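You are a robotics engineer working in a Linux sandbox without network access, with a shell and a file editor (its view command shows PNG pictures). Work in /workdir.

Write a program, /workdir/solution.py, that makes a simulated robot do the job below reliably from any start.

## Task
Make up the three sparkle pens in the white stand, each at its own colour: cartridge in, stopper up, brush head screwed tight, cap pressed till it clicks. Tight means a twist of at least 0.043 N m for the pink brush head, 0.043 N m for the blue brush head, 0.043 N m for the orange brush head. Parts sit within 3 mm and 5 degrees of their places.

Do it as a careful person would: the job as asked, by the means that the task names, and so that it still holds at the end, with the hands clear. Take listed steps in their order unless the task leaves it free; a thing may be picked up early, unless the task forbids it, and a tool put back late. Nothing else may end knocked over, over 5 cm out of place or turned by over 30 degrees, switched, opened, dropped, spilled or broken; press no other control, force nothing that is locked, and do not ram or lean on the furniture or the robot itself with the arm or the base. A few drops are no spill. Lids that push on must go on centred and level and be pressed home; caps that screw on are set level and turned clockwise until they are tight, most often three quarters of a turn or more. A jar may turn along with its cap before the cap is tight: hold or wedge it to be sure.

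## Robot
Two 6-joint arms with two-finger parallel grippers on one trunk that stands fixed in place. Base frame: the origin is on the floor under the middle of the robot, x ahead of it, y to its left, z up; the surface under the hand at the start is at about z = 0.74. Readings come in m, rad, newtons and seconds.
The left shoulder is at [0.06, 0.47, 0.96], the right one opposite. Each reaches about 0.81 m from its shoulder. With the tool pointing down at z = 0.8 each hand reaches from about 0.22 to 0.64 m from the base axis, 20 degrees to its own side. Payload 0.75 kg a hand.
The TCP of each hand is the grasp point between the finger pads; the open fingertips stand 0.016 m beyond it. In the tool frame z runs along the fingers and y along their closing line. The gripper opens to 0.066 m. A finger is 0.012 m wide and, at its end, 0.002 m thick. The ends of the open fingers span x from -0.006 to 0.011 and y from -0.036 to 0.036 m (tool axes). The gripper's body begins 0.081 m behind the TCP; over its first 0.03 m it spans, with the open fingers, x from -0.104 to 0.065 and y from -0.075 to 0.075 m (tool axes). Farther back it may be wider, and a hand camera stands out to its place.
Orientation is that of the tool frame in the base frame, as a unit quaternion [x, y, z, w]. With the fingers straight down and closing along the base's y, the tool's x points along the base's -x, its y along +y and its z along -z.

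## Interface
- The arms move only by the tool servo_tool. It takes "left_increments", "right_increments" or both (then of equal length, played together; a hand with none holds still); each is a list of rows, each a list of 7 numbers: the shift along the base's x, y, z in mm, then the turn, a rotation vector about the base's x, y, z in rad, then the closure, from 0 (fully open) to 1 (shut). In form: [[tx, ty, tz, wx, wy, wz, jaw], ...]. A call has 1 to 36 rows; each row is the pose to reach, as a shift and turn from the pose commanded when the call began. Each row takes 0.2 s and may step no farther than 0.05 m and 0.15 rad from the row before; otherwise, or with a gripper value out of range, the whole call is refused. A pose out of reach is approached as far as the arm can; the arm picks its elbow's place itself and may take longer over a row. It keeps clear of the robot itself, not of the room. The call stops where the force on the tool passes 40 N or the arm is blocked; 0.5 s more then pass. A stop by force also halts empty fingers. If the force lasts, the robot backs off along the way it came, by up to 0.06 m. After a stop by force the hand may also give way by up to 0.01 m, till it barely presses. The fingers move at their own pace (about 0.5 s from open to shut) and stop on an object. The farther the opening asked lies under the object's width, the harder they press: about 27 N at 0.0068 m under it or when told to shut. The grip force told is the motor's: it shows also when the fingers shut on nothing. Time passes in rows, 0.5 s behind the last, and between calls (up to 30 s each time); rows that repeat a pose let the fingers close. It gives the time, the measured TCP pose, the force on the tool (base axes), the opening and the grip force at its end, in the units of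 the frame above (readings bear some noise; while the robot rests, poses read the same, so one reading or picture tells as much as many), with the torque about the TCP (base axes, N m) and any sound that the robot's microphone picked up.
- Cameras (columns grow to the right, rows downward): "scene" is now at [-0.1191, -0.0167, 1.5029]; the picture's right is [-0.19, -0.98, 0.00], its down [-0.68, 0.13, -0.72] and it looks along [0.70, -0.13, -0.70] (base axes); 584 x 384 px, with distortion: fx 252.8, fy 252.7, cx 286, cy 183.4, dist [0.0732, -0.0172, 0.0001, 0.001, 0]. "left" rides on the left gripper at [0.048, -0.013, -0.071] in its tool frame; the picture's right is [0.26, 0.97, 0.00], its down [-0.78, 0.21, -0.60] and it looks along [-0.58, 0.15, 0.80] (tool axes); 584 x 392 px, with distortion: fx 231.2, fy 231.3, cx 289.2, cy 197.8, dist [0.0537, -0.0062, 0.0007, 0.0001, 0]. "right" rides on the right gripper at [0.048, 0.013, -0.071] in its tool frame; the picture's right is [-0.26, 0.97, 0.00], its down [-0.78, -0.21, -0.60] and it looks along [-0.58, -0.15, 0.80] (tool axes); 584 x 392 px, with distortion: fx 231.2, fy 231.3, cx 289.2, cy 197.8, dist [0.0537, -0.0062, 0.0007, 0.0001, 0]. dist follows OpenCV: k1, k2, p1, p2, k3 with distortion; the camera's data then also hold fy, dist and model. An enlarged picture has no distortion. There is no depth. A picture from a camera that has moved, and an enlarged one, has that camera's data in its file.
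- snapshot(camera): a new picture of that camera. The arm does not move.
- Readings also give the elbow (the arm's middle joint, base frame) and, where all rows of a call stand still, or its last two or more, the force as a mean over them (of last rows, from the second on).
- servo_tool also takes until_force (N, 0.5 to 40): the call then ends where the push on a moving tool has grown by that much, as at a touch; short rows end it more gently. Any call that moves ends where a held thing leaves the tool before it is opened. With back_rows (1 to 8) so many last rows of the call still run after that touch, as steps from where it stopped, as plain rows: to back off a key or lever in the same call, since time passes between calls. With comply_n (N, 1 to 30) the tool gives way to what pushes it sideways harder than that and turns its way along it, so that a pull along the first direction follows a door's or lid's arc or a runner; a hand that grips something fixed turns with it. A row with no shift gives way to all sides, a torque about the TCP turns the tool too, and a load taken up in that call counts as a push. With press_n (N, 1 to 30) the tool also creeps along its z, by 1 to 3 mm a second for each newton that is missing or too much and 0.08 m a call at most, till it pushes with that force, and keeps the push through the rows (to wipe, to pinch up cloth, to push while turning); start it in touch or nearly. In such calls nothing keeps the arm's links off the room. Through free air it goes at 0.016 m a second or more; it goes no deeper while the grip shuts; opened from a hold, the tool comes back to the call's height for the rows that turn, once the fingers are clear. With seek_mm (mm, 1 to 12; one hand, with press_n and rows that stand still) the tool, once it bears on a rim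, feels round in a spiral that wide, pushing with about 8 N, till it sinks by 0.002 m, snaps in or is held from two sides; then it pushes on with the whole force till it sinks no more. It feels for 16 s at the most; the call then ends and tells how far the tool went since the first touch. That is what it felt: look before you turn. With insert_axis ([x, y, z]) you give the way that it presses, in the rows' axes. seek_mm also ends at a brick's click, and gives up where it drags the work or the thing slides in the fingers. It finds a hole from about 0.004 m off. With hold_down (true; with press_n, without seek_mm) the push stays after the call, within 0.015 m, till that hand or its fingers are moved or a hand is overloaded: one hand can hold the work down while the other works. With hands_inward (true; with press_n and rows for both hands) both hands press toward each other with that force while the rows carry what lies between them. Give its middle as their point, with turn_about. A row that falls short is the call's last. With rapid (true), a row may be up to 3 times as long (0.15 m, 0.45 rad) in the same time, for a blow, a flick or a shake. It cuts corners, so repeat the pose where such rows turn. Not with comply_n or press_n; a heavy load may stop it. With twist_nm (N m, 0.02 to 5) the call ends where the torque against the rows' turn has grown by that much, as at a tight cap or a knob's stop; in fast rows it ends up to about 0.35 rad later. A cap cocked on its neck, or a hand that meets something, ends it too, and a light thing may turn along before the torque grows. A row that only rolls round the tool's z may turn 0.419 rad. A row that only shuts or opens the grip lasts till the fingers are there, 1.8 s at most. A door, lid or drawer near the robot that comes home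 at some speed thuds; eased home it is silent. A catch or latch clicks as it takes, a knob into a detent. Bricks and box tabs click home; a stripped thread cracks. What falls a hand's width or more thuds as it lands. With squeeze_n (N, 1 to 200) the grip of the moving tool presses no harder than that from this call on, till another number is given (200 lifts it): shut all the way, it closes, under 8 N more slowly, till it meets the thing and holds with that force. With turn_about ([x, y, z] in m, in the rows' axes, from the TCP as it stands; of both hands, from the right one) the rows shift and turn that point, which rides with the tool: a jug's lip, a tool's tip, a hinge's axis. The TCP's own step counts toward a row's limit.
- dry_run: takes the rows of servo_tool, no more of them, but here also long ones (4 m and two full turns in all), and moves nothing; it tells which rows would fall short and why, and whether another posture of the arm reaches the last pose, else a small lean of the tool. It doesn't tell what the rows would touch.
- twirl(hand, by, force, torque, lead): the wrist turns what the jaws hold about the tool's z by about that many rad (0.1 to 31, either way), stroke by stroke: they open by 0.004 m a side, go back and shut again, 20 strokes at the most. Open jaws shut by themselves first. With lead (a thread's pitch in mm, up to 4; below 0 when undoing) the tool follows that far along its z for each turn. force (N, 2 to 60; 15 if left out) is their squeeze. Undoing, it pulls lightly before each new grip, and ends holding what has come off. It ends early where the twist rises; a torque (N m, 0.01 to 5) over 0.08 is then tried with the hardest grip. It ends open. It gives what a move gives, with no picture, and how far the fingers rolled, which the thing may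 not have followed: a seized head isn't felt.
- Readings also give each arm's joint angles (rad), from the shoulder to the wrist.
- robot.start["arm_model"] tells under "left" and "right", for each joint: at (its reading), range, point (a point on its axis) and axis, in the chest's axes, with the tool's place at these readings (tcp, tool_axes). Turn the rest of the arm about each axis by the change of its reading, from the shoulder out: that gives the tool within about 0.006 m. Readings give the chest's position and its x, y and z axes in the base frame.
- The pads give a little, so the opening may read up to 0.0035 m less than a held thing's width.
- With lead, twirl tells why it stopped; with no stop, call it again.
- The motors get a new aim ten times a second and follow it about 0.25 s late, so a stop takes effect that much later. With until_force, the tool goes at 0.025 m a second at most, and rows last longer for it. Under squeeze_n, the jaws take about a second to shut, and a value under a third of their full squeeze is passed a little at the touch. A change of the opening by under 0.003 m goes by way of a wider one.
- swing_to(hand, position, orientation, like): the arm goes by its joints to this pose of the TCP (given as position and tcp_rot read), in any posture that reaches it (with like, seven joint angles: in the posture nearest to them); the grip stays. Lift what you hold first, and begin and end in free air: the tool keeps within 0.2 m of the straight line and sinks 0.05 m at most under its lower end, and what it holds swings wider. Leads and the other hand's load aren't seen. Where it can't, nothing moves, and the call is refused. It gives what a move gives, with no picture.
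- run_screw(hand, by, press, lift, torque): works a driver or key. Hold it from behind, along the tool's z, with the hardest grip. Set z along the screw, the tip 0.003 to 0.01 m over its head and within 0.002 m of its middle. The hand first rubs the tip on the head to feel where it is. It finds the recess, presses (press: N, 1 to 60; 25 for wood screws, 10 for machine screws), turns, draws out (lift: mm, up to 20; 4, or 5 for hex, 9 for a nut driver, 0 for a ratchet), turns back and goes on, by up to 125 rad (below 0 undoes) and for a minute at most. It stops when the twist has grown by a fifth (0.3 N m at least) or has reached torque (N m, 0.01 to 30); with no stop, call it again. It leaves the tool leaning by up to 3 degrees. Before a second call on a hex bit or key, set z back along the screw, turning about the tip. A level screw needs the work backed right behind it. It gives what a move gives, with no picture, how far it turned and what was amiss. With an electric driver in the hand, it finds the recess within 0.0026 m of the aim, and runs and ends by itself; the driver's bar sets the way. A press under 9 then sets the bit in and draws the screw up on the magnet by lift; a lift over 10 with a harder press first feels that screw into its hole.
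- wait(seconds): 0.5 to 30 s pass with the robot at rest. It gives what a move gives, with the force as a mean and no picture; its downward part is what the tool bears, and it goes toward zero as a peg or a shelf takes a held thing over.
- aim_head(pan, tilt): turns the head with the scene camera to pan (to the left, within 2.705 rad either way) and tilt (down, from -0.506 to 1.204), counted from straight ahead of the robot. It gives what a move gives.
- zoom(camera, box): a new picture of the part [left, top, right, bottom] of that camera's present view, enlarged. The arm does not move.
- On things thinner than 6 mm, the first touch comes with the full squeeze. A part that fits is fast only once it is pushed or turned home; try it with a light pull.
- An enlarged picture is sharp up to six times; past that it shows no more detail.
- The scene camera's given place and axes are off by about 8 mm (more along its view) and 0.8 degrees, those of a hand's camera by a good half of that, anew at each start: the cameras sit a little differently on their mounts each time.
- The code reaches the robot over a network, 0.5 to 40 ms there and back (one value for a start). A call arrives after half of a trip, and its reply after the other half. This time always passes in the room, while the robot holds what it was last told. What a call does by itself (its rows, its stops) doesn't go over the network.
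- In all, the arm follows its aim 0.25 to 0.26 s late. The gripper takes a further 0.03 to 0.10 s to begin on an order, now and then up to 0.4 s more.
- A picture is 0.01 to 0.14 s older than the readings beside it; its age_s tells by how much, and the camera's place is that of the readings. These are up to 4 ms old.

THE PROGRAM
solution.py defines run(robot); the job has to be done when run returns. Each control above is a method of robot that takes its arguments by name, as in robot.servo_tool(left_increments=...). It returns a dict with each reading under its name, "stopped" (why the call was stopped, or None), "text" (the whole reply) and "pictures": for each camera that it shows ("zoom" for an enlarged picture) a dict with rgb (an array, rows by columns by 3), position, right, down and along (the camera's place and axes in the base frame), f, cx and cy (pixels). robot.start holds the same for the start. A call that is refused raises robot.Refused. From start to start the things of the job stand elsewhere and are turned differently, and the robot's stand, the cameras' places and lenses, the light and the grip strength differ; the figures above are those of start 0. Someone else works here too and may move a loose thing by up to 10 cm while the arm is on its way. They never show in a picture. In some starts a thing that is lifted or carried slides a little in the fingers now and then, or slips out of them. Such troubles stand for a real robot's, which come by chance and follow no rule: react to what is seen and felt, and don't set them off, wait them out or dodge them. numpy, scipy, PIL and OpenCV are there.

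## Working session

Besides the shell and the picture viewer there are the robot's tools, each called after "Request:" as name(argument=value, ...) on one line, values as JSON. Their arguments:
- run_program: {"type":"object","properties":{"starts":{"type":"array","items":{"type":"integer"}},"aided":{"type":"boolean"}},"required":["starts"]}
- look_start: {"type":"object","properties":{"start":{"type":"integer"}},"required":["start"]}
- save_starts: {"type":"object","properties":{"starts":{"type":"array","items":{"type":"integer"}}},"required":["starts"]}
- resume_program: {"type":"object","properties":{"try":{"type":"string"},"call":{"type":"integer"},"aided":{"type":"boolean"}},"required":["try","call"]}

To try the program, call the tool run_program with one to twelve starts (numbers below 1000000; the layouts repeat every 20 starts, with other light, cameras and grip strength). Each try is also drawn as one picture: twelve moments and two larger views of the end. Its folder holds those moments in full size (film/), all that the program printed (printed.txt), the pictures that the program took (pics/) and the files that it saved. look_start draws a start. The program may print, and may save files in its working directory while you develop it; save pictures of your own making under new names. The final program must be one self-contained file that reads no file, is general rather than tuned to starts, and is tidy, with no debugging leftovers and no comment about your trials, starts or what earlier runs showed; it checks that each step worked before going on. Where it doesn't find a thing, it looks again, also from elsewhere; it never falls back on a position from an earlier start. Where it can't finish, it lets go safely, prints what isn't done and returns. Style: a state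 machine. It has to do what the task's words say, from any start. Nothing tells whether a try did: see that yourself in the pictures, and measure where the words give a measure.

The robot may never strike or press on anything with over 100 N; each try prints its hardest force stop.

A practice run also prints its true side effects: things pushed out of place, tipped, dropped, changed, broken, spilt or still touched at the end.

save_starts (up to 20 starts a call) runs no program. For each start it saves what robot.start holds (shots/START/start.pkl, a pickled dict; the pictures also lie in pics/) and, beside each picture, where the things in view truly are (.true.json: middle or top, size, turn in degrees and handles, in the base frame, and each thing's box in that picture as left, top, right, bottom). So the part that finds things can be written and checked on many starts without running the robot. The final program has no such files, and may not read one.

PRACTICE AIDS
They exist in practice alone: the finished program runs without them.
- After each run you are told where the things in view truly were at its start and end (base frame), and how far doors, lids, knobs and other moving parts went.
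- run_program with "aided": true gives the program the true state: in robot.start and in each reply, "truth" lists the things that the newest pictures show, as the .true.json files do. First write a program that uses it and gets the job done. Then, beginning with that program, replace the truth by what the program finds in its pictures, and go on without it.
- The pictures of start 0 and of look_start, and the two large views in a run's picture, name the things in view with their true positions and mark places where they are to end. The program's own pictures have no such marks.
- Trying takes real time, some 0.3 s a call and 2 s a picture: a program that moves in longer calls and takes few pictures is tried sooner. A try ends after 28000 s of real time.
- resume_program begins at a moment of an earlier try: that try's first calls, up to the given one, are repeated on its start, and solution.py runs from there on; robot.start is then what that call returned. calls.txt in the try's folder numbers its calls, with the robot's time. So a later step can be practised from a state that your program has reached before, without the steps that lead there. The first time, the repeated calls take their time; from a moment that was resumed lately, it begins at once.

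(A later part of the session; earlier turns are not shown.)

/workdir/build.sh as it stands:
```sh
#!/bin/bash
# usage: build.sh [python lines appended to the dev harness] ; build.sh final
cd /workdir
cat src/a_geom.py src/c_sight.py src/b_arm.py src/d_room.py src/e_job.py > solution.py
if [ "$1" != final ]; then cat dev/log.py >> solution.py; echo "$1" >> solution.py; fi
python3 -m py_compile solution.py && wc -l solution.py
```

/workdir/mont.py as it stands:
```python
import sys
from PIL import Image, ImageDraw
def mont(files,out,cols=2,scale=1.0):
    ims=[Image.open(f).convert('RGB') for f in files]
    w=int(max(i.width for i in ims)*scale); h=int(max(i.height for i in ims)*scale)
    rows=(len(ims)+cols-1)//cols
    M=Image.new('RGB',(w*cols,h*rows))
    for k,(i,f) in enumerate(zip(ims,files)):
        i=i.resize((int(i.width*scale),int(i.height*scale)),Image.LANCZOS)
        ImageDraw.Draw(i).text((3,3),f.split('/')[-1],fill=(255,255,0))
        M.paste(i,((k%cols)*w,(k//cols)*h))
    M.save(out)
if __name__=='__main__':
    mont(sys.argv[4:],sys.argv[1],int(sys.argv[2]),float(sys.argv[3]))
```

View /workdir/runs/043_start212/film.png

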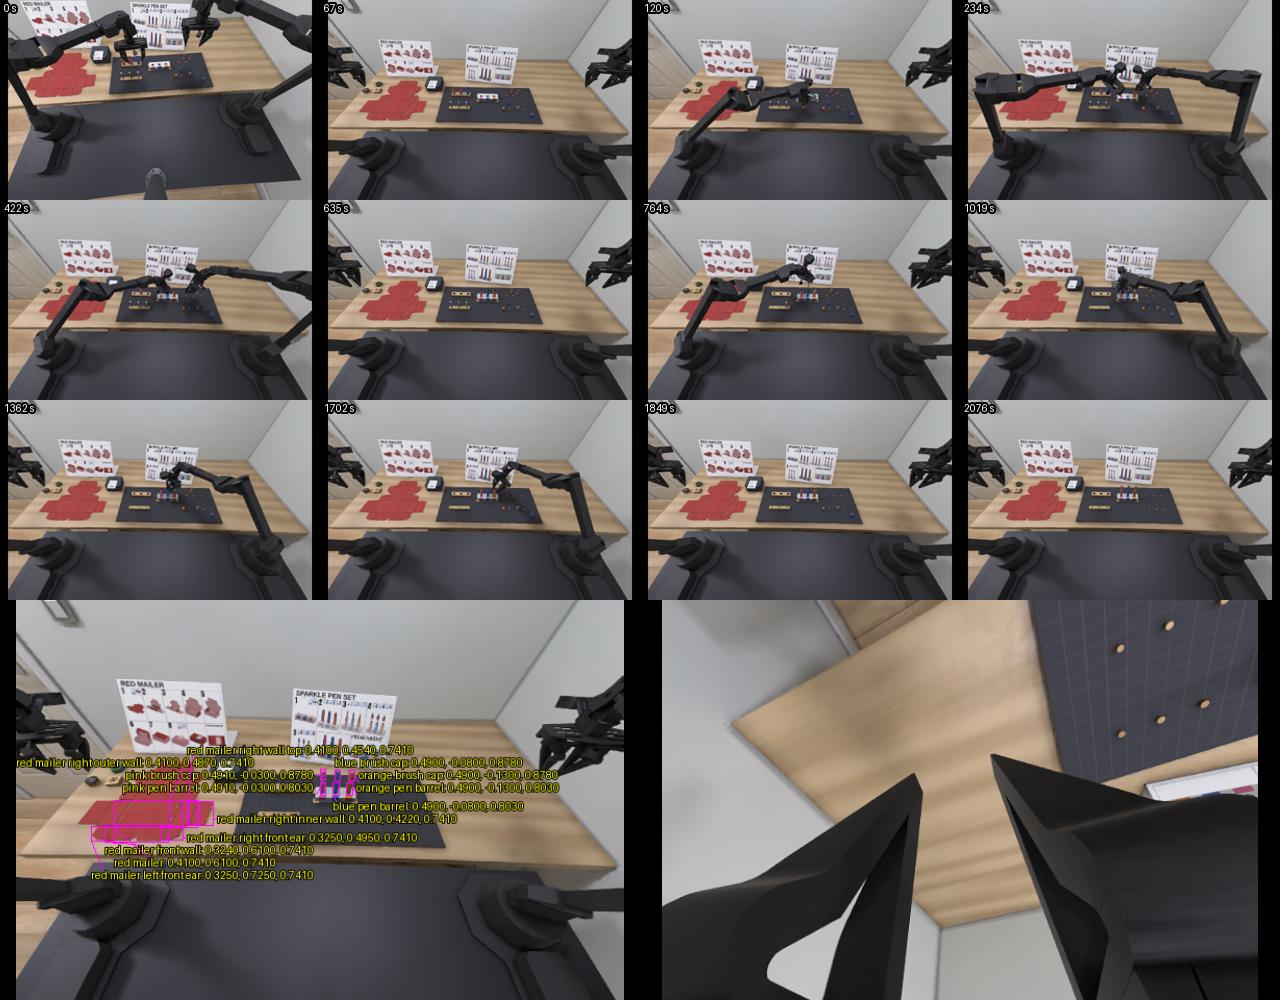

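View /workdir/runs/043_start221/film.png

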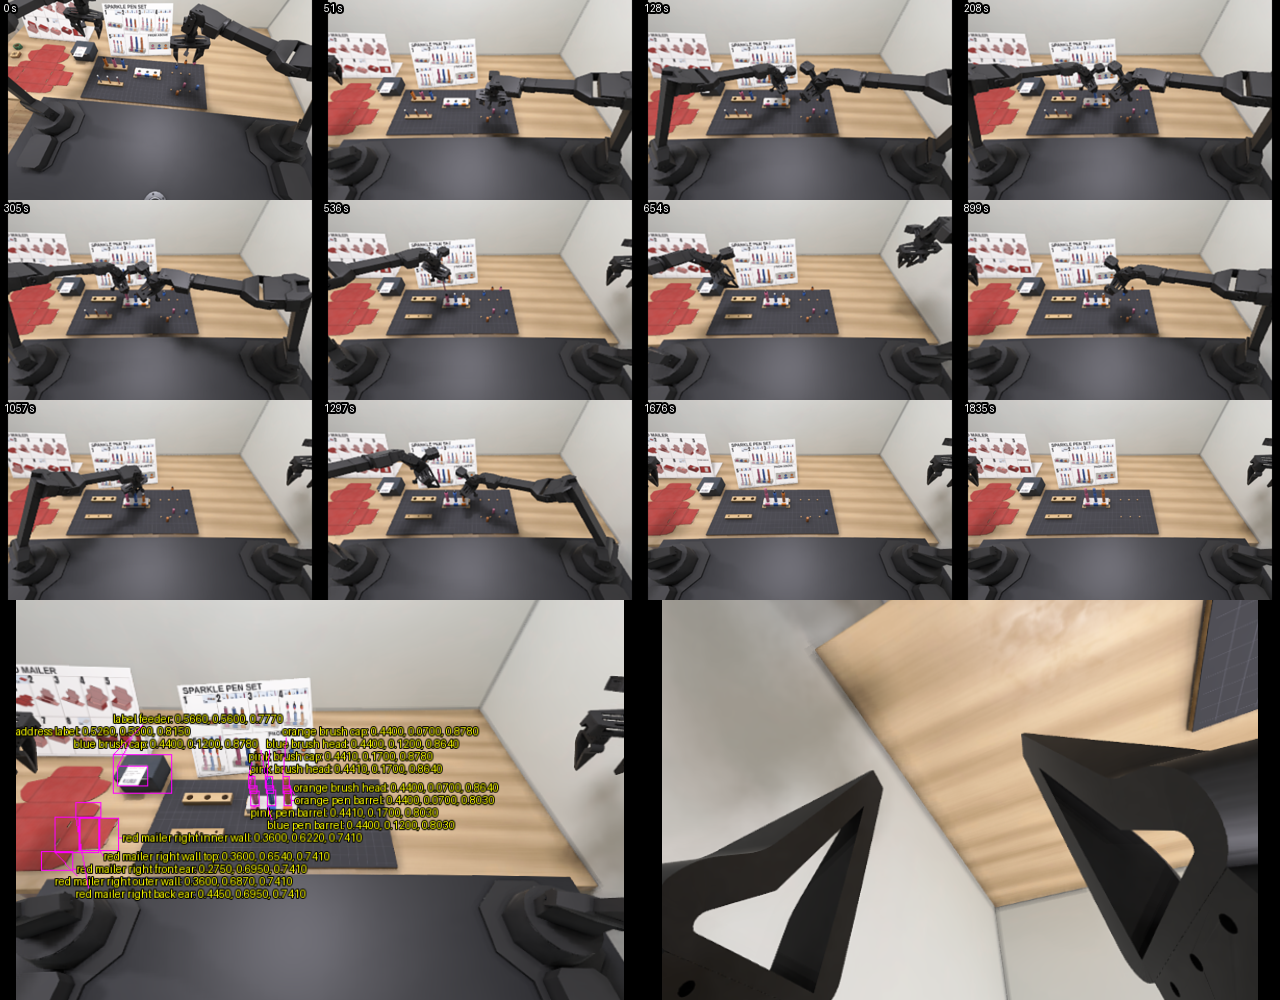

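```bash
cd /workdir; cmp solution.py dev/final_043.py && echo same; head -c 900 runs/043_start212/calls.txt; echo; for d in runs/043_*; do echo $d $(grep -ci "click\|snap[^s]" $d/calls.txt) $(grep -ci "thud\|crack" $d/calls.txt) $(wc -l < $d/calls.txt); done; ls runs/043_start212 | head; sed -n 1,40p solution.py
```

```text
same
1 1.0 s servo_tool
2 5.2 s servo_tool
3 6.1 s servo_tool
4 9.2 s servo_tool
5 10.4 s aim_head
6 10.4 s snapshot
7 10.7 s zoom
8 10.7 s zoom
9 10.8 s zoom
10 10.9 s zoom
11 10.9 s zoom
12 11.0 s zoom
13 18.2 s servo_tool
14 18.9 s servo_tool
15 18.9 s snapshot
16 21.9 s servo_tool
17 22.6 s servo_tool
18 22.7 s snapshot
19 27.0 s servo_tool
20 27.7 s servo_tool
21 27.8 s snapshot
22 31.3 s servo_tool
23 32.0 s servo_tool
24 32.0 s snapshot
25 34.6 s servo_tool
26 35.3 s servo_tool
27 35.4 s snapshot
28 41.8 s servo_tool
29 45.0 s servo_tool
30 45.8 s servo_tool
31 45.8 s snapshot
32 48.7 s servo_tool
33 49.5 s servo_tool
34 49.5 s snapshot
35 53.8 s servo_tool
36 54.5 s servo_tool
37 54.6 s snapshot
38 58.1 s servo_tool
39 58.8 s servo_tool
40 58.9 s snapshot
41 61.4 s servo_tool
42 62.2 s servo_tool
43 62.2 s snapshot
44 67.4 s servo_tool
45 67.4 s snapshot
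46 67.5 s zoom
47 67.5 s zoom

runs/043_start212 0 0 1604
runs/043_start213 0 0 1548
runs/043_start214 0 0 1455
runs/043_start215 0 0 1460
runs/043_start216 0 0 1422
runs/043_start217 0 0 1470
runs/043_start218 0 0 1436
runs/043_start219 0 0 1335
runs/043_start220 0 0 1648
runs/043_start221 0 0 1442
runs/043_start222 0 0 1424
runs/043_start227 0 0 1446
calls.txt
film
film.png
pics
printed.txt
solution.py
"""Make up the three sparkle pens in the white stand, each in the socket of its own colour.

The cameras are posed by the grid on the board, and the parts are found by fitting their outlines. The barrels go in
first, then the cartridges, the brush heads and the caps. Each part is measured over its place by both hands' cameras
before it goes in, and again afterwards. Job is the state machine.
"""
from collections import Counter
from copy import copy
from functools import lru_cache
from itertools import product
from typing import NamedTuple

import cv2
import numpy as np
from scipy.ndimage import gaussian_filter1d
from scipy.spatial import ConvexHull
from scipy.spatial.distance import cdist
from scipy.spatial.transform import Rotation

MM = 0.001
UP = np.array([0.0, 0.0, 1.0])
BOARD_Z = 0.752            # the board's face; all heights are reckoned from it
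TABLE_Z = BOARD_Z - 12 * MM
BOARD_HALF = np.array([165, 360]) * MM
GRID = 25.4 * MM           # pitch of the grid printed on the board


class Trouble(Exception):
    """A step did not go as it should."""


# ---------------------------------------------------------------- geometry

def unit(v):
    return v / np.linalg.norm(v, axis=-1, keepdims=True)


def turn(vector):
    return cv2.Rodrigues(np.asarray(vector, float))[0]
```

```bash
cd /workdir; cat dev/mont.py; ls runs/043_start212/pics | grep png | sed -n 20,140p | tr '\n' ' '; echo; cat dev/log.py
```

```text
import sys,cv2,numpy as np,glob,os
run=sys.argv[1]; ims=[]
for n in sys.argv[2:]:
    p=[f for f in glob.glob(f'/workdir/runs/{run}/pics/{int(n):03d}_*.png')][0]
    im=cv2.resize(cv2.imread(p),(584,392)); cv2.putText(im,os.path.basename(p),(5,20),0,0.6,(0,255,255),2); ims.append(im)
c=2 if len(ims)<=4 else 3
while len(ims)%c: ims.append(np.zeros_like(ims[0]))
cv2.imwrite('/workdir/dev/m.png',np.vstack([np.hstack(ims[i:i+c]) for i in range(0,len(ims),c)]))
052_right.png 055_scene.png 056_zoom.png 057_zoom.png 058_zoom.png 059_zoom.png 060_zoom.png 061_zoom.png 067_left.png 068_zoom.png 072_left.png 073_zoom.png 078_left.png 079_zoom.png 1039_right.png 1040_zoom.png 1042_left.png 1043_zoom.png 1046_scene.png 1047_zoom.png 1048_zoom.png 1049_zoom.png 1050_zoom.png 1051_zoom.png 1052_zoom.png 1056_right.png 1057_zoom.png 1077_right.png 1078_zoom.png 1080_left.png 1081_zoom.png 1100_right.png 1101_zoom.png 1103_left.png 1104_zoom.png 113_left.png 114_zoom.png 118_left.png 119_zoom.png 1248_right.png 1249_zoom.png 1251_left.png 1252_zoom.png 1255_scene.png 1256_zoom.png 1257_zoom.png 1258_zoom.png 1259_zoom.png 125_right.png 1260_zoom.png 1261_zoom.png 1265_right.png 1266_zoom.png 126_zoom.png 1284_right.png 1285_zoom.png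 1287_left.png 1288_zoom.png 1320_right.png 1321_zoom.png 1323_left.png 1324_zoom.png 1468_right.png 1469_zoom.png 1471_left.png 1472_zoom.png 1475_scene.png 1476_zoom.png 1477_zoom.png 1478_zoom.png 1479_zoom.png 1480_zoom.png 1481_zoom.png 1486_right.png 1487_zoom.png 1506_right.png 1507_zoom.png 1509_left.png 150_right.png 1510_zoom.png 151_zoom.png 1533_right.png 1534_zoom.png 1536_left.png 1537_zoom.png 153_left.png 1540_scene.png 1541_zoom.png 1542_zoom.png 1543_zoom.png 1544_zoom.png 1545_zoom.png 1546_zoom.png 154_zoom.png 1551_right.png 1552_zoom.png 1571_right.png 1572_zoom.png 1574_left.png 1575_zoom.png 1599_right.png 1600_zoom.png 1602_left.png 1603_zoom.png 1606_scene.png 1607_zoom.png 1608_zoom.png 1609_zoom.png 1610_zoom.png 1611_zoom.png 1612_zoom.png 1616_right.png 1617_zoom.png 1636_right.png 1637_zoom.png 1639_left.png 1640_zoom.png 1662_right.png 1663_zoom.png 1665_left.png 1666_zoom.png 


# ================= dev harness (not part of the final program)
import pickle,time,traceback
np.set_printoptions(suppress=True,precision=1,linewidth=200)
LOG=open('log.txt','w'); SHOTS=[]; JOB=[None]; T0=time.time(); TRUTH=[]
def log(*a): print(*a,file=LOG,flush=True)
def clock(): return max(a.reply['clock'] for a in JOB[0].arms)
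def brief(f): return f"{(f[:3,3]/MM).round(1)} ax{np.degrees(f[:2,2]).round(1)} h{heading_of(f[:3,0] if not is_lying(f) else f[:3,2]):.1f}"
_fit=fit_outline
def fit_outline(views,pieces,frame,spread,pivot=None):
    r=_fit(views,pieces,frame,spread,pivot)
    import sys; who=sys._getframe(1).f_code.co_name
    for v in views:
        if not hasattr(v,'no'):
            v.no=len(SHOTS); d={k:x for k,x in v.__dict__.items() if k!='paints'}; d['rgb']=cv2.imencode('.png',v.rgb)[1]; SHOTS.append(d)
    FITS.append(dict(who=who,views=[v.no for v in views],pieces=pieces,frame=frame,spread=spread,pivot=pivot,fit=tuple(r),part=JOB[0].part))
    log(f'   fit#{len(FITS)-1} {who} {brief(r.frame)} d{((r.frame-frame)[:3,3]/MM).round(1)} share {r.share:.2f} len {r.support/MM:.0f}')
    return r
FITS=[]
def _wrap(cls,name,after):
    f=getattr(cls,name)
    def g(self,*a,**k):
        n=CALLS[0]; r=f(self,*a,**k); after(self,r,CALLS[0]-n,*a,**k); return r
    setattr(cls,name,g)
CALLS=[0]
def _sent(self,r,n,steps,**k):
    extra=[l for l in r['text'].split('\n') if not l.startswith(('left','right','chest','head pan','clock')) or 'out of reach' in l]
    if extra: log('   !!',self.side,extra)
    if VERB: log('      ',self.side[0],len(steps),(steps[-1][:3]/MM).round(1),(self.tool[:3,3]/MM).round(1),r[self.side+'_force'],r[self.side+'_torque'],self.width)
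VERB=False
_wrap(Arm,'send',_sent)
SENDS=[]; _send=Arm.send
def send(self,steps,**k):
    import sys; d=dict(side=self.side,q=self.q,load=self.load.copy(),steps=np.array(steps),jaw=self.jaw,state=STATE[0],call=CALLS[0]+BASE[0]+1,who=[sys._getframe(i).f_code.co_name for i in (1,2)],carried=bool(self.carried),errors=self.errors,aim=self.aim)
    if d['who'][0]=='command': d['who']=[sys._getframe(i).f_code.co_name for i in (2,3)]
    if d['who'][0]=='nudge': L=sys._getframe(1).f_locals; d['shift']=L['shift']; d['point']=L['in_tool']; d['spin']=L['spin']
    try: return _send(self,steps,**k)
    finally: d.update(q2=self.q,reply={k:x for k,x in self.reply.items() if k.startswith(self.side) or k=='clock'}); SENDS.append(d)
Arm.send=send
_wrap(Arm,'settle',lambda s,r,n,t,p,**k: log(f'   settle {r} n{n} miss{(s.miss(t,p)/MM).round(1)} rot{np.degrees(gap(t,s.tool)[3:]).round(1)}'))
_wrap(Arm,'lower',lambda s,r,n,t,p,**k: log(f'   lower {r} n{n} miss{(s.miss(t,p)/MM).round(1)} F{s.reply[s.side+"_force"]}'))
_wrap(Arm,'set_jaws',lambda s,r,n,w,**k: w==0 and log(f'   shut {s.width/MM:.1f} {s.reply[s.side+"_finger_force"]}N'))
def tl(t): return f"h{heading_of(np.cross(t[:3,1],UP)):.0f} t{np.degrees(np.arccos(-t[2,2]))*np.sign(np.cross(t[:3,1],UP)@t[:3,2]):.0f}"
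_wrap(Arm,'twist',lambda s,r,n: log(f'   twist {r:.3f} turned {JOB[0].turned} w{s.width/MM:.1f} at{(apply(s.tool,HANDLING["head"].point)[:2]-JOB[0].place()[:2])/MM} z{(apply(s.tool,HANDLING["head"].point)[2]-BOARD_Z)/MM:.1f}',[round(-np.array(d['reply'][s.side+'_torque'])@s.tool[:3,2],2) for d in SENDS[-4:]]))
_wrap(Job,'plan_strokes',lambda s,r,n,c: log('   strokes',r[0].side,tl(r[1][0]),tl(r[1][-1])))
_wrap(Job,'watch',lambda s,r,n,w,t,p: log('   watch',len(r),tl(r[-1].tool),f'{np.linalg.norm(apply(r[-1].tool,r[-1].mount[:3,3])-p):.2f}'))
_wrap(Job,'take_stock',lambda s,r,n,v: log('   stock',True,brief(s.stand),' '.join(f"{c[0]}{k[:3]}({f[0,3]/MM:.0f},{f[1,3]/MM:.0f}{'L%.0f'%heading_of(f[:3,2]) if is_lying(f) else ''})" for (c,k),f in s.loose.items()),len(s.fixtures)))
_wrap(Job,'find_stand',lambda s,r,n,v: r or log('   STAND NOT SEEN'))
_stock=Job.take_stock
def take_stock(self,view):
    r=_stock(self,view); d={k:x for k,x in view.__dict__.items() if k!='paints'}; d['rgb']=cv2.imencode('.jpg',view.rgb,[cv2.IMWRITE_JPEG_QUALITY,95])[1]; SHOTS.append(d); log('   pano shot',len(SHOTS)-1); return r
Job.take_stock=take_stock
class Proxy:
    def __init__(s,r): s.r=r; s.Refused=r.Refused; s.start=r.start
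    def __getattr__(s,n):
        f=getattr(s.r,n)
        def g(**k):
            CALLS[0]+=1; r=f(**k)
            if r.get('truth'): TRUTH[:]=r['truth']
            return r
        return g
STATE=['']
def _state(name):
    f=getattr(Job,name)
    def g(self):
        STATE[0]=name
        rb=self.robot; self.robot=None
        for a in self.arms: a.robot=None
        st=dict(self.__dict__,arms=[dict(a.__dict__,carried=a.carried and a.carried.held) for a in self.arms],plan=self.plan and tuple(self.plan._replace(arm=self.plan.arm.side,grip=tuple(self.plan.grip))))
        CHECKS[CALLS[0]+BASE[0]]=pickle.dumps((name,st)); self.robot=rb
        for a in self.arms: a.robot=rb
        log(f'[{CALLS[0]+BASE[0]} t={clock():.0f} r={time.time()-T0:.0f}] {name} {self.part}')
        try: r=f(self)
        except Exception as e: log('   EXC',repr(e)); raise
        if name=='choose_grasp': p=self.plan; log(f'   plan {p.merit:.1f} {p.arm.side} {tl(p.grip.tool)} -> {tl(p.goal@inverse(self.loose[self.part])@p.grip.tool)} aside={p.aside} open{p.grip.opening/MM:.0f} goal {brief(p.goal)}')
        if name in('inspect','survey','examine','approach'): truth(self)
        if name=='calibrate': [log('   cal',len(a.sightings),np.degrees(a.errors[:6]),a.errors[6:12]/MM) for a in self.arms]
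        if STOP and STOP(self,name): return None
        return r
    setattr(Job,name,g)
DROPS=set(); _go=Job.go
def go(self,arm,target):
    if arm.carried and STATE[0]=='align' and self.part in DROPS:
        DROPS.discard(self.part); route=self.surroundings([self.other(arm).tool]).route(arm,target)
        frac=np.random.default_rng(int(abs(arm.tool[0,3])*1e7)).uniform(0.05,0.7)
        arm.travel(route[:max(1,int(len(route)*frac))]); log('   DROP at',brief(arm.tool@arm.carried.held))
        c=arm.carried; arm.carried=None; arm.set_jaws(arm.width+8*MM); arm.send([np.zeros(6)]*3); arm.carried=c; arm.set_jaws(0)
    _go(self,arm,target)
Job.go=go
def truth(self):
    for t in TRUTH:
        if self.part and t['name'].startswith(self.part[0]) and t['name'].endswith(self.part[1]): log('   truth',{k:x for k,x in t.items() if k not in('box','size','name')})
CHECKS={}; BASE=[0]; STOP=None; RESUME=None
for _n in 'clear_view find_board calibrate survey search examine choose_grasp approach pick put_aside align insert press screw inspect recover replan'.split(): _state(_n)
def run(robot):
    robot=Proxy(robot)
    if RESUME:
        name,st=pickle.loads(pickle.load(open(f'/workdir/runs/{RESUME[0]}/checks.pkl','rb'))[RESUME[1]]); BASE[0]=RESUME[1]
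        job=Job.__new__(Job); job.__dict__.update(st); job.robot=robot; arms=[]
        for d in st['arms']:
            a=Arm.__new__(Arm); a.__dict__.update(d); a.robot=robot; a.carried=None if d['carried'] is None else Carried(SHAPES[job.part[1]],d['carried']); arms.append(a)
        job.arms=arms; job.failures=Counter(job.failures); [job.__dict__.setdefault(k,x) for k,x in dict(turned=0,felt_home=False,dice=np.random.default_rng(0)).items()]
        if job.plan: job.plan=Plan(*job.plan); job.plan=job.plan._replace(arm=arms[job.plan.arm=='right'],grip=Grip(*job.plan.grip))
        first=getattr(job,name); job.clear_view=first
    else: job=Job(robot)
    JOB[0]=job
    try: job.run()
    finally:
        pickle.dump((SHOTS,FITS),open('fits.pkl','wb')); pickle.dump((SENDS,robot.start.get('arm_model'),robot.start.get('chest position')),open('sends.pkl','wb')); pickle.dump(CHECKS,open('checks.pkl','wb')); log('end',clock(),time.time()-T0)
```

```bash
cd /workdir; ls runs/043_start212/pics | grep png | sort -n | awk -F_ '$1>150 && $1<420' | tr '\n' ' '; echo; ls runs/043_start221/pics | grep png | sort -n | awk -F_ '$1>950 && $1<1340' | tr '\n' ' '
```

```text
151_zoom.png 153_left.png 154_zoom.png 205_right.png 206_zoom.png 209_left.png 210_zoom.png 214_scene.png 215_zoom.png 216_zoom.png 217_zoom.png 218_zoom.png 219_zoom.png 220_zoom.png 226_right.png 227_zoom.png 230_right.png 231_zoom.png 238_left.png 239_zoom.png 259_left.png 260_zoom.png 262_right.png 263_zoom.png 290_left.png 291_zoom.png 294_right.png 295_zoom.png 324_left.png 325_zoom.png 327_right.png 328_zoom.png 370_left.png 371_zoom.png 373_right.png 374_zoom.png 415_left.png 416_zoom.png 418_right.png 419_zoom.png 
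1005_left.png 1006_zoom.png 1008_right.png 1009_zoom.png 1013_scene.png 1014_zoom.png 1015_zoom.png 1016_zoom.png 1017_zoom.png 1018_zoom.png 1019_zoom.png 1020_zoom.png 1021_zoom.png 1022_zoom.png 1023_zoom.png 1024_zoom.png 1025_zoom.png 1029_right.png 1030_zoom.png 1054_right.png 1055_zoom.png 1057_left.png 1058_zoom.png 1090_right.png 1091_zoom.png 1093_left.png 1094_zoom.png 1118_right.png 1119_zoom.png 1121_left.png 1122_zoom.png 1273_right.png 1274_zoom.png 1276_left.png 1277_zoom.png 1282_scene.png 1283_zoom.png 1284_zoom.png 1285_zoom.png 1286_zoom.png 1287_zoom.png 1288_zoom.png 1289_zoom.png 1290_zoom.png 1291_zoom.png 1292_zoom.png 1293_zoom.png 1294_zoom.png 1299_left.png 1300_zoom.png 1320_left.png 1321_zoom.png 1323_right.png 1324_zoom.png 
```

```bash
cd /workdir; python3 dev/mont.py 043_start212 260 291 325 371 416 263 295 328 374; cp dev/m.png dev/m1.png; python3 dev/mont.py 043_start221 1055 1091 1094 1119 1122 1274; cp dev/m.png dev/m2.png
```

```text
(no output)
```

View /workdir/dev/m1.png

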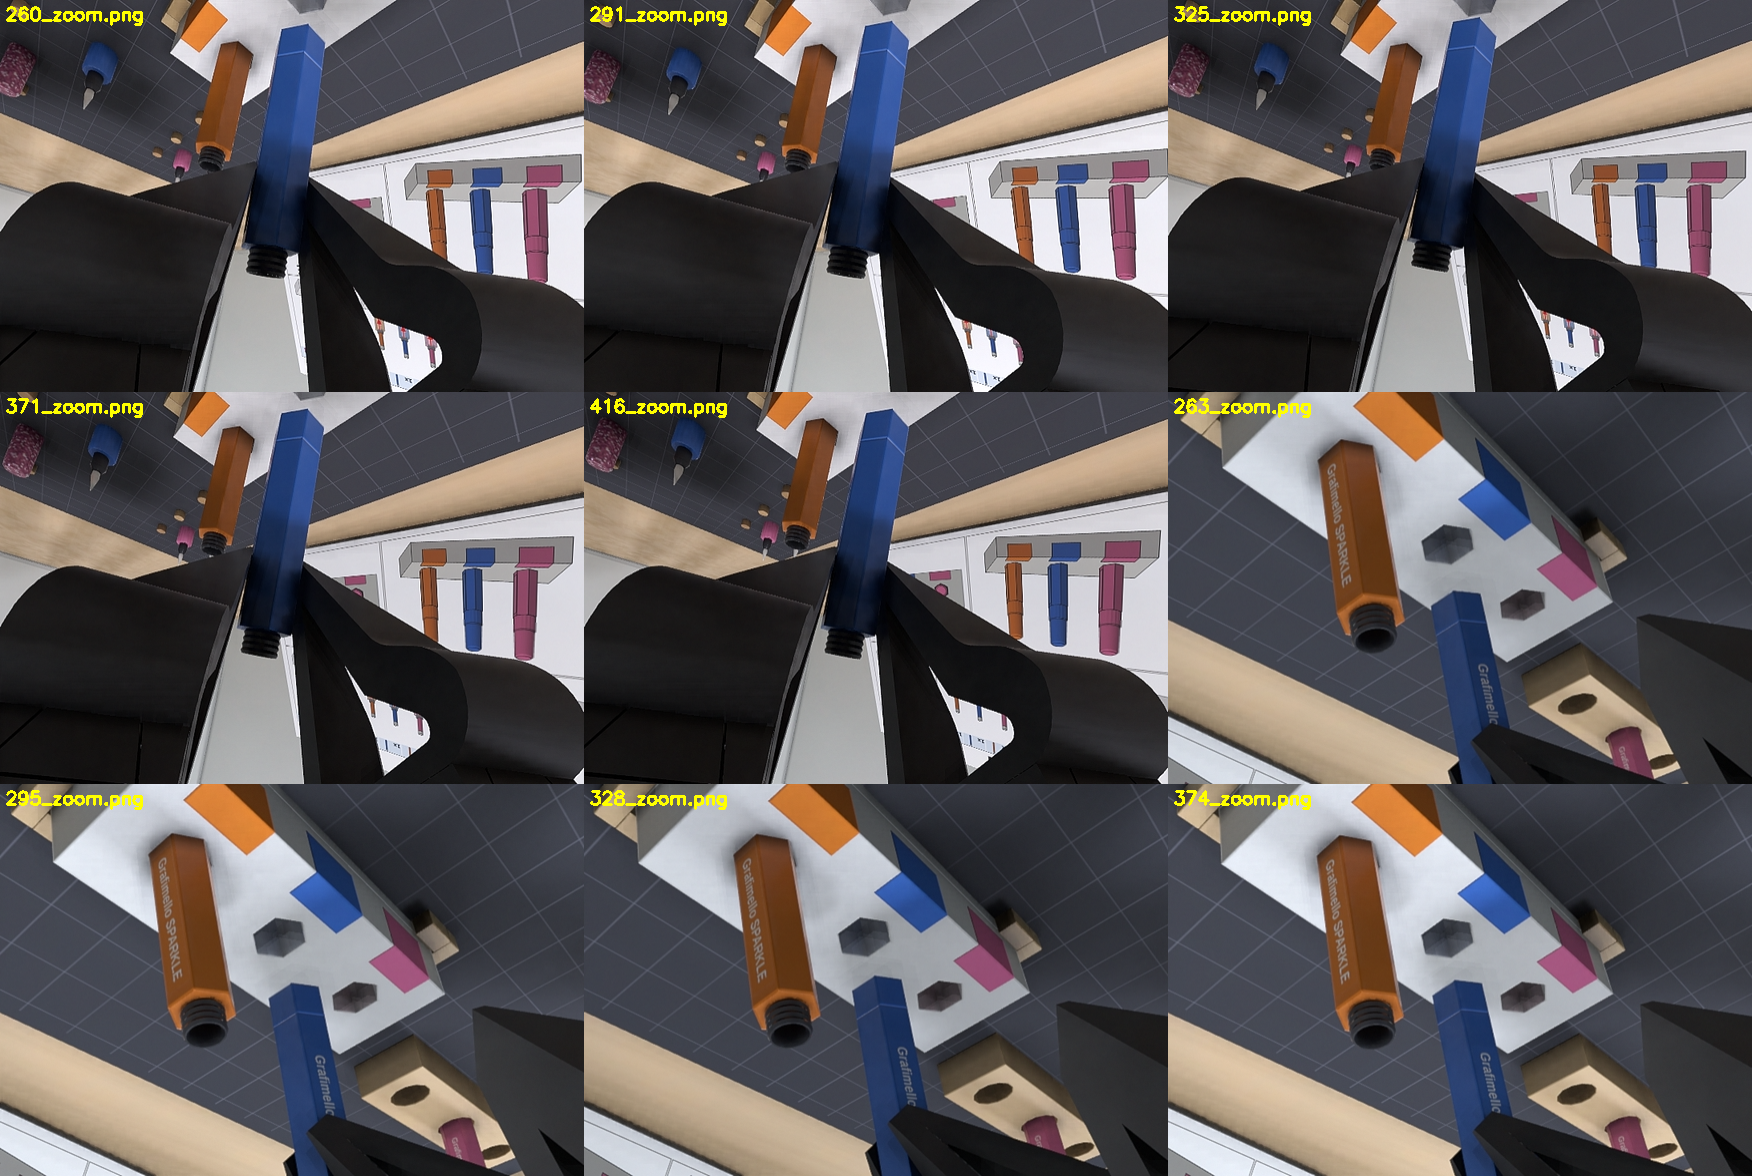

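View /workdir/dev/m2.png

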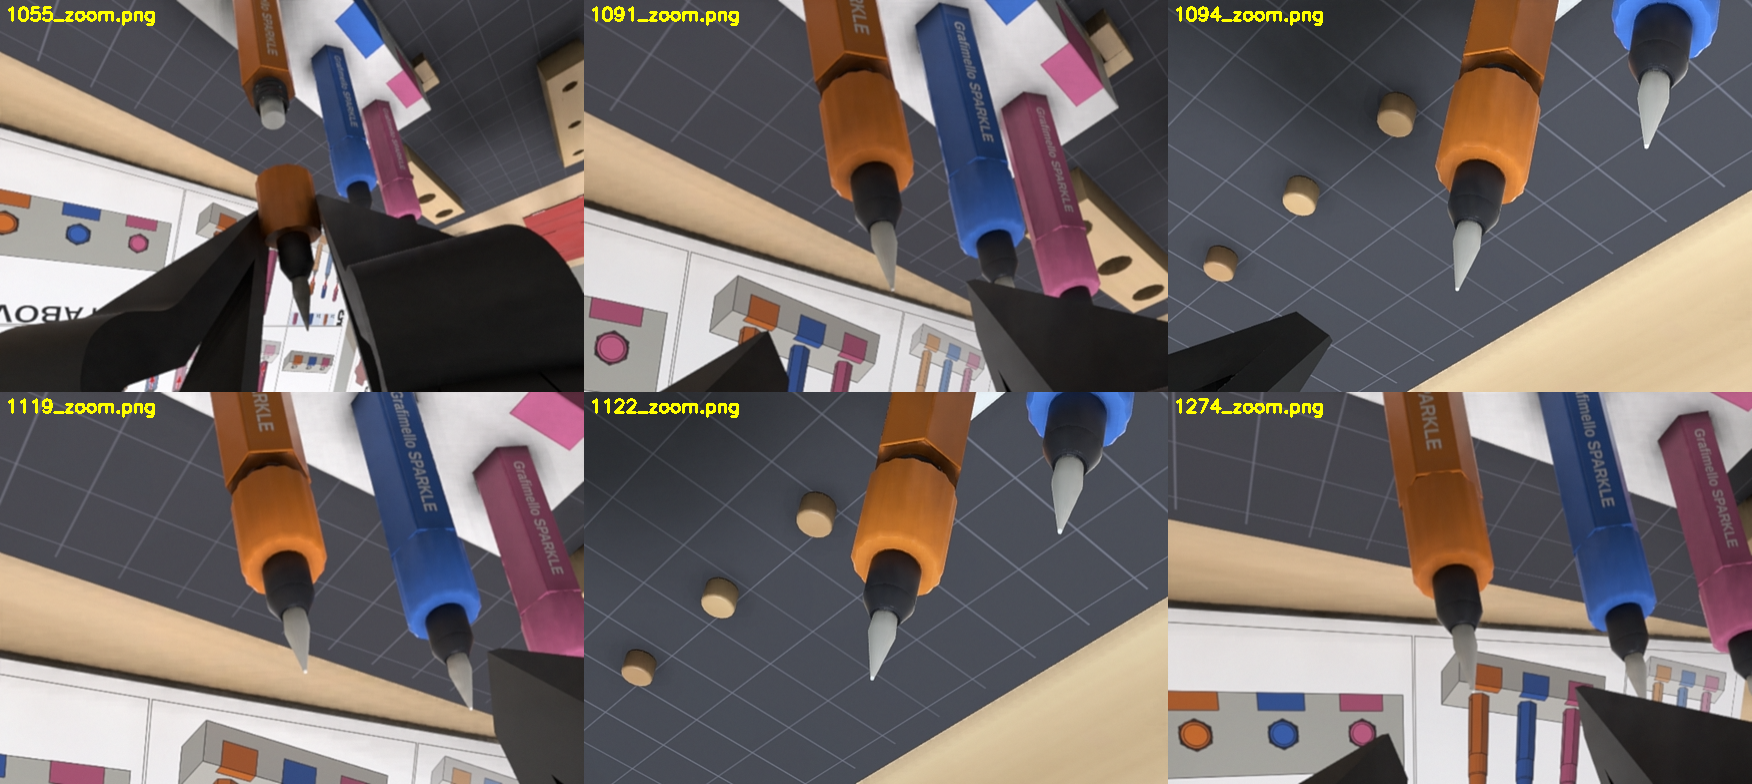

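```bash
cd /workdir; cat dev/x_spin.py; echo ------; cat dev/t48.py; echo ------; cat dev/t49.py; echo -----; grep -n "truth" runs/042_start58/log.txt | head -12; grep -n "SOCKET\b\|SOCKETS =\|SOCKET =" src/*.py | head
```

```text
def tr(job,tag):
    for t in TRUTH:
        if t['name']=='pen stand' : s=t
    for t in TRUTH:
        if t['name'].startswith(job.part[0]) and t['name'].endswith(job.part[1]):
            a=job.plan.arm; fr=a.tool@a.carried.held
            log('   TR',tag,'true yaw',(t['yaw']+90+30)%60-30,'tilt',t['tilt'],'foot',t['foot_top_z'][0],t['centre'],'| believed yaw %.1f'%((heading_of(fr[:3,0])-heading_of(job.stand[:3,0])+30)%60-30),
                'tool yaw %.1f'%((heading_of(np.cross(a.tool[:3,1],UP))-heading_of(job.stand[:3,0])+30)%60-30),'ax',np.degrees(fr[:2,2]),'foot',(fr[:3,3]-job.place())/MM,a.side,tl(a.tool))
_wrap(Job,'measure_hold',lambda s,r,n,a,v: tr(s,'hold'))
def after_lower(arm,r,n,t,p,**k):
    job=JOB[0]
    if STATE[0]=='insert' and (not r or k.get('steer',1)<1):
        job.robot.snapshot(camera=job.other(arm).side); tr(job,'low %s'%r)
_wrap(Arm,'lower',after_lower)
VERB=True; STOP=lambda job,state: sum(job.failures.values())>2 or len(job.done)>=6
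------
import sys,re,glob
import numpy as np
rows=[]
for run in sorted(sum([glob.glob(f'runs/{r}_start*') for r in sys.argv[1:]],[])):
    try: L=open(run+'/log.txt').read().split('\n')
    except: continue
    part=None; out=[]; 
    for l in L:
        m=re.match(r"\[(\d+) .*\] (\w+) \('(\w+)', '(\w+)'\)",l)
        if m:
            st,part=m[2],(m[3],m[4])
            if part[1]=='barrel' and st in('pick','insert'): out.append('\n   '+part[0][:3] if st=='pick' else 'I')
            continue
        if not part or part[1]!='barrel': continue
        if 'shut' in l and st=='pick': out.append('w'+l.split()[1])
        m=re.search(r"measure_(place|hold) .* h(-?[\d.]+) d\[(.*)\] share ([\d.]+)",l)
        if m and st=='align':
            h=(float(m[2])+30)%60-30
            out.append(f"{m[1][0]}{h:+.1f}({m[4]})")
        m=re.search(r"lower (\w+) n(\d+) miss\[(.*)\] F\[(.*)\]",l)
        if m and st=='insert': out.append(m[1][0]+('' if m[1]=='True' else '['+' '.join(m[3].split())+'|'+m[4].split(',')[2]+']'))
    print(run,' '.join(out))
------
import sys
exec(open('dev/off2.py').read())
np.set_printoptions(suppress=True,precision=1,linewidth=220)
# foot path in insert
run=sys.argv[1]; want=sys.argv[2:]
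S=sends(run); ch=pickle.load(open(f'runs/{run}/checks.pkl','rb')); keys=sorted(ch)
for k,k2 in zip(keys,keys[1:]):
    name=pickle.loads(ch[k])[0]
    if name!='insert': continue
    job=job_at(run,k)
    if not all(w in job.part for w in want): continue
    arm=job.plan.arm; foot=arm.carried.held[:3,3]; print(k,job.part,arm.side)
    for d in S:
        if k<d['call']<=k2 and d['side']==arm.side:
            t=arm.true_tool(d['q2'],d['errors']); fr=t@arm.carried.held; r=d['reply']
            print('  ',d['call'],d['who'][1][:7].ljust(7),'cmd',np.array(d['steps'][-1][:3])/MM,'want',d.get('shift',np.zeros(3))/MM,'foot',(apply(t,foot)-np.r_[job.place()[:2],BOARD_Z+job.handling.entry-BOARD_Z])/MM,'ax',np.degrees(fr[:2,2]),'F',r[arm.side+'_force'])
-----
38:   truth {'centre': [0.47, 0.285, 0.797], 'yaw': -110.0, 'tilt': 0, 'foot_top_z': [0.752, 0.842]}
49:   truth {'centre': [0.47, 0.285, 0.797], 'yaw': -110.0, 'tilt': 0, 'foot_top_z': [0.752, 0.842]}
57:   truth {'centre': [0.47, 0.285, 0.797], 'yaw': -110.0, 'tilt': 0, 'foot_top_z': [0.752, 0.842]}
142:   truth {'centre': [0.439, -0.029, 0.803], 'yaw': -90.0, 'tilt': 0, 'foot_top_z': [0.758, 0.848]}
148:   truth {'centre': [0.47, 0.175, 0.797], 'yaw': -76.0, 'tilt': 0, 'foot_top_z': [0.752, 0.842]}
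160:   truth {'centre': [0.47, 0.175, 0.797], 'yaw': -76.0, 'tilt': 0, 'foot_top_z': [0.752, 0.842]}
168:   truth {'centre': [0.47, 0.175, 0.797], 'yaw': -76.0, 'tilt': 0, 'foot_top_z': [0.752, 0.842]}
270:   truth {'centre': [0.439, 0.021, 0.803], 'yaw': -150.0, 'tilt': 0, 'foot_top_z': [0.758, 0.848]}
276:   truth {'centre': [0.47, 0.23, 0.797], 'yaw': -90.0, 'tilt': 0, 'foot_top_z': [0.752, 0.842]}
286:   truth {'centre': [0.47, 0.23, 0.797], 'yaw': -90.0, 'tilt': 0, 'foot_top_z': [0.752, 0.842]}
294:   truth {'centre': [0.47, 0.23, 0.797], 'yaw': -90.0, 'tilt': 0, 'foot_top_z': [0.752, 0.842]}
363:   truth {'centre': [0.439, 0.071, 0.803], 'yaw': -90.0, 'tilt': 0, 'foot_top_z': [0.758, 0.848]}
src/c_sight.py:48:SOCKETS = np.array([[0, 50, 0], [0, 0, 0], [0, -50, 0]]) * MM      # in the stand's frame, on its top
src/c_sight.py:49:SOCKET = Shape(("dim", 6, [(0, 10.05)])).pieces[0][1]
src/e_job.py:575:            empty = [("dim", SOCKET + socket) for tint, socket in self.sockets.items()
```

```bash
cd /workdir; sed -n 95,299p src/a_geom.py
```

```text
def angle_about(axis, start, end):
    return np.arctan2(axis @ np.cross(start, end), start @ end - (axis @ start) * (axis @ end))


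def lattice(half, pitch):
    """Points of a level rectangle round the origin, as an array of rows (x) by columns (y)."""
    x, y = [np.arange(-round(h / pitch), round(h / pitch) + 1) * pitch for h in half]
    return np.stack(np.broadcast_arrays(x[:, None], y[None], 0.0), -1)


def tool_pose(point, heading, tilt, in_tool=(0, 0, 0)):
    """Jaws level, fingers leaning tilt degrees from plumb toward heading, in_tool on point."""
    h, t = np.radians([heading, tilt])
    z = np.array([np.sin(t) * np.cos(h), np.sin(t) * np.sin(h), -np.cos(t)])
    y = np.array([-np.sin(h), np.cos(h), 0.0])
    rotation = np.c_[np.cross(y, z), y, z]
    return pose(rotation, point - rotation @ np.asarray(in_tool, float))


# ---------------------------------------------------------------- cameras

# Each colour's direction in log chroma (red and blue over green), and the level from which it counts as that colour.
TINTS = {"pink": ((0.8, 0.8), 0.19), "blue": ((-0.6, 0.6), 0.10), "orange": ((0.85, -0.15), 0.24)}


def ramp(values, low, high):
    return np.clip((values - low) / (high - low), 0, 1).astype(np.float32)


class View:
    """A picture together with the pose of the camera that took it."""

    def __init__(self, picture):
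        self.rgb = picture["rgb"]
        self.told = pose(np.c_[picture["right"], picture["down"], picture["along"]], picture["position"])
        self.frame = self.told
        self.f = picture["f"]
        self.matrix = np.array([[self.f, 0, picture["cx"]], [0, picture.get("fy", self.f), picture["cy"]], [0, 0, 1]])
        self.dist = np.array(picture.get("dist", np.zeros(5)), float)
        self.ground = np.array([60.0, 60.0, 65.0])
        self.paints = {}

    @property
    def eye(self):
        return self.frame[:3, 3]

    def project(self, points):
        c = (np.asarray(points, float) - self.eye) @ self.frame[:3, :3]
        depth = np.maximum(c[..., 2], 0.3 * np.linalg.norm(c, axis=-1))
        x, y = c[..., 0] / depth, c[..., 1] / depth
        k1, k2, p1, p2 = self.dist[:4]
        r2 = x * x + y * y
        g = 1 + k1 * r2 + k2 * r2 * r2
        bent = np.stack([x * g + 2 * p1 * x * y + p2 * (r2 + 2 * x * x),
                         y * g + 2 * p2 * x * y + p1 * (r2 + 2 * y * y)], -1)
        return bent * self.matrix.diagonal()[:2] + self.matrix[:2, 2]

    def rays(self, pixels):
        flat = cv2.undistortPoints(np.asarray(pixels, float).reshape(-1, 1, 2), self.matrix, self.dist)[:, 0]
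        return unit(np.c_[flat, np.ones(len(flat))] @ self.frame[:3, :3].T)

    def on_level(self, pixels, z):
        rays = self.rays(pixels)
        return self.eye + rays * ((z - self.eye[2]) / np.minimum(rays[:, 2], -1e-3))[:, None]

    def inside(self, pixels, margin=2):
        height, width = self.rgb.shape[:2]
        return ((pixels >= margin) & (pixels <= np.array([width, height]) - 1 - margin)).all(-1)

    def at(self, paint, points):
        return sample(self.paint(paint), self.project(points))

    def balance(self, board):
        """Take the board's colour as the measure of this camera's brightness and cast."""
        pixels = self.project(apply(board, lattice(0.9 * BOARD_HALF, 10 * MM)))
        values = sample(self.rgb, pixels)[self.inside(pixels)]
        values = values[(values.mean(1) > 36) & (values.mean(1) < 140)]
        if len(values) > 100:
            self.ground, self.paints = np.median(values, 0), {}

    def enlarged(self, robot, camera, box):
        """A part of this view enlarged, and brought to its brightness: each picture is exposed by itself."""
        close = View(robot.zoom(camera=camera, box=[int(value) for value in box])["pictures"]["zoom"])
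        close.frame, close.ground = self.frame @ inverse(self.told) @ close.told, self.ground
        maps = cv2.initUndistortRectifyMap(self.matrix, self.dist, close.told[:3, :3].T @ self.told[:3, :3],
                                           close.matrix, close.rgb.shape[1::-1], cv2.CV_32FC1)
        coarse, fine = cv2.remap(self.rgb, *maps, cv2.INTER_LINEAR), close.rgb.astype(np.float32)
        fair = (np.minimum(coarse, fine) > 20) & (np.maximum(coarse, fine) < 230)
        even = fine * (np.median(coarse[fair] / fine[fair]) if fair.any() else 1)
        close.rgb = np.uint8(np.minimum(even + ramp(fine, 235, 250) * np.maximum(coarse - even, 0), 255))
        return close

    def paint(self, name):
        """How much each pixel is of a pen's colour or of another paint named here; for "light", its log colour."""
        if not self.paints:
            light = cv2.GaussianBlur(self.rgb.astype(np.float32), (0, 0), 0.7)
            level = np.log((light + 12) / (self.ground + 12)) + [0, 0, 0.07]
            chroma = level[..., [0, 2]] - level[..., [1]]
            bright, warm = light.mean(2) / self.ground.mean(), chroma @ TINTS["orange"][0]
            grey = ramp(np.linalg.norm(chroma, axis=2), 0.22, 0.12)
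            self.paints = {key: ramp(chroma @ way - least, -0.28, 0.28) for key, (way, least) in TINTS.items()}
            self.paints["orange"] *= np.maximum(ramp(chroma[..., 1], 0.0, -0.08), ramp(warm, 0.2, 0.1))
            self.paints.update(white=ramp(bright, 1.0, 2.2) * grey, black=ramp(bright, 1.0, 0.7) * grey,
                               dim=1 - ramp(bright, 0.5, 3.6) * grey, pale=ramp(bright, 1.4, 2.0),
                               light=level.astype(np.float32),
                               wood=ramp(warm, 0.06, 0.12) * ramp(warm, 0.27, 0.21) * ramp(bright, 1.0, 1.5))
        return self.paints[name]


def sample(image, pixels):
    """The image's values at pixels, an array of any shape that ends in (column, row)."""
    flat = pixels.reshape(-1, 2).astype(np.float32)
    count = len(flat)
    flat = np.r_[flat, np.zeros((-count % 512, 2), np.float32)].reshape(-1, 512, 2)
    values = cv2.remap(image, flat, None, cv2.INTER_LINEAR, borderMode=cv2.BORDER_REPLICATE)
    return values.reshape((-1,) + image.shape[2:])[:count].reshape(pixels.shape[:-1] + image.shape[2:])


def fine_lines(rgb):
    """Points on thin pale lines that run over an even ground, and the lines' directions there."""
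    smooth = cv2.GaussianBlur(np.log(rgb.astype(np.float32).mean(2) + 12), (0, 0), 1.1)
    gy, gx = np.gradient(smooth)
    gxy, gxx = np.gradient(gx)
    gyy = np.gradient(gy, axis=0)
    spread = np.hypot((gxx - gyy) / 2, gxy)
    low, high = (gxx + gyy) / 2 - spread, (gxx + gyy) / 2 + spread
    cos2, sin2 = [cv2.GaussianBlur(a * (low < 0), (0, 0), 2.0) for a in (gxx - gyy, 2 * gxy)]
    angle = np.arctan2(sin2, cos2) / 2 + np.pi / 2
    nx, ny = np.cos(angle), np.sin(angle)
    bend = gxx * nx * nx + 2 * gxy * nx * ny + gyy * ny * ny
    offset = -(gx * nx + gy * ny) / np.minimum(bend, -1e-9)
    window = np.ones((7, 7))
    even = cv2.dilate(smooth, window) - cv2.erode(smooth, window) < 0.55
    keep = even & (bend < -0.004) & (np.abs(offset) < 0.6) & (np.abs(high) < -0.6 * low)
    keep &= smooth < np.log(0.62 * np.percentile(rgb.mean(2), 99) + 12)
    keep[:3] = keep[-3:] = keep[:, :3] = keep[:, -3:] = False
    rows, columns = np.nonzero(keep)
    return np.c_[columns + (offset * nx)[keep], rows + (offset * ny)[keep]], np.c_[-ny[keep], nx[keep]]


def fit_grid(view, board, rough):
    """The camera's pose that lays the pictured lines on the board's grid, and the fit's weight matrix.

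    A rough fit starts from a pose that may be degrees off, and is right but for whole cells.
    None where too little of the grid shows.
    """
    pixels, along = fine_lines(view.rgb)
    if len(pixels) < 200:
        return None
    to_board = board[:3, :3]
    rays = view.rays(pixels) @ to_board
    planes = unit(np.cross(rays, view.rays(pixels + along) @ to_board))
    eye = apply(inverse(board), view.eye)
    spots = eye - rays * (eye[2] / np.minimum(rays[:, 2], -1e-3))[:, None]
    keep = (rays[:, 2] < -0.2) & (np.abs(spots[:, :2]) < BOARD_HALF + (0.03 if rough else 0)).all(1)
    rays, planes, rotation = rays[keep], planes[keep], np.eye(3)
    if len(rays) < 200:
        return None
    for scale in (0.15, 0.1, 0.07, 0.05, 0.04, 0.03, 0.03) if rough else ():
        normals = planes @ rotation.T
        lines = np.eye(3)[np.abs(normals[:, :2]).argmin(1)]
        error, slope = (normals * lines).sum(1), np.cross(normals, lines)
        weighted = slope.T / (1 + (error / scale) ** 2) ** 2
        rotation = turn(-np.linalg.solve(weighted @ slope + 0.3 * np.eye(3), weighted @ error)) @ rotation
    normals = np.abs(planes @ rotation.T)[:, :2]
    keep = normals.min(1) < 0.12
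    rays, across = rays[keep], normals[keep].argmax(1)
    index = np.arange(len(rays))
    if len(rays) < 200 or min(across.sum(), (1 - across).sum()) < 40:
        return None
    if rough:
        few, rises, best = index[::len(index) // 700 + 1], np.arange(-30, 31) * MM, (0,)
        for lean in np.radians(np.mgrid[-2:2.1:0.5, -2:2.1:0.5].reshape(2, -1).T):
            trial = turn([*lean, 0]) @ rotation
            leaned = rays[few] @ trial.T
            reach = -leaned[np.arange(len(few)), across[few]] / leaned[:, 2]
            phase = np.exp(2j * np.pi / GRID * (eye[across[few]] + reach * (eye[2] + rises[:, None])))
            sums = np.stack([phase[:, across[few] == k].sum(1) for k in (0, 1)], 1)
            k = np.abs(sums).sum(1).argmax()
            if np.abs(sums[k]).sum() > best[0]:
                best = np.abs(sums[k]).sum(), trial, np.r_[-np.angle(sums[k]) * GRID / (2 * np.pi), rises[k]]
        rotation, eye = best[1], eye + best[2]
    lines = np.eye(3)[1 - across]
    for scale in np.array([6, 4, 3, 2, 1.5, 1, 0.7, 0.5, 0.5, 0.5]):
        seen = rays @ rotation.T
        spots = eye - seen * (eye[2] / seen[:, 2])[:, None]
        to_line = np.tile([0, 0, -eye[2]], (len(index), 1))
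        to_line[index, across] = np.round(spots[index, across] / GRID) * GRID - eye[across]
        normals = np.cross(lines, to_line)
        distance = np.linalg.norm(normals, axis=1, keepdims=True)
        error = (normals / distance * seen).sum(1) * view.f
        slope = np.c_[np.cross(lines, seen), np.cross(seen, normals)] / distance * view.f
        weighted = slope.T / (1 + (error / scale) ** 2) ** 2
        weight = weighted @ slope
        step = -np.linalg.solve(weight + np.diag([1e3] * 3 + [10] * 3), weighted @ error)
        eye, rotation = eye + step[:3], turn(step[3:]) @ rotation
    good = np.abs(error) < 0.8
    if good.mean() < 0.5 or min(good[across == 0].sum(), good[across == 1].sum()) < 40:
        return None
    eye[:2] -= np.round((eye - apply(inverse(board), view.eye))[:2] / GRID) * GRID
    axes = np.kron(np.eye(2), to_board)
    return pose(to_board @ rotation @ to_board.T @ view.frame[:3, :3], apply(board, eye)), axes @ weight @ axes.T
```

```bash
cd /workdir; sed 's/len(job.done)>=6/len(job.done)>=3/' dev/x_spin.py > dev/x_bar.py; ./build.sh "$(cat dev/x_bar.py)"
```

```text
1881 solution.py
```

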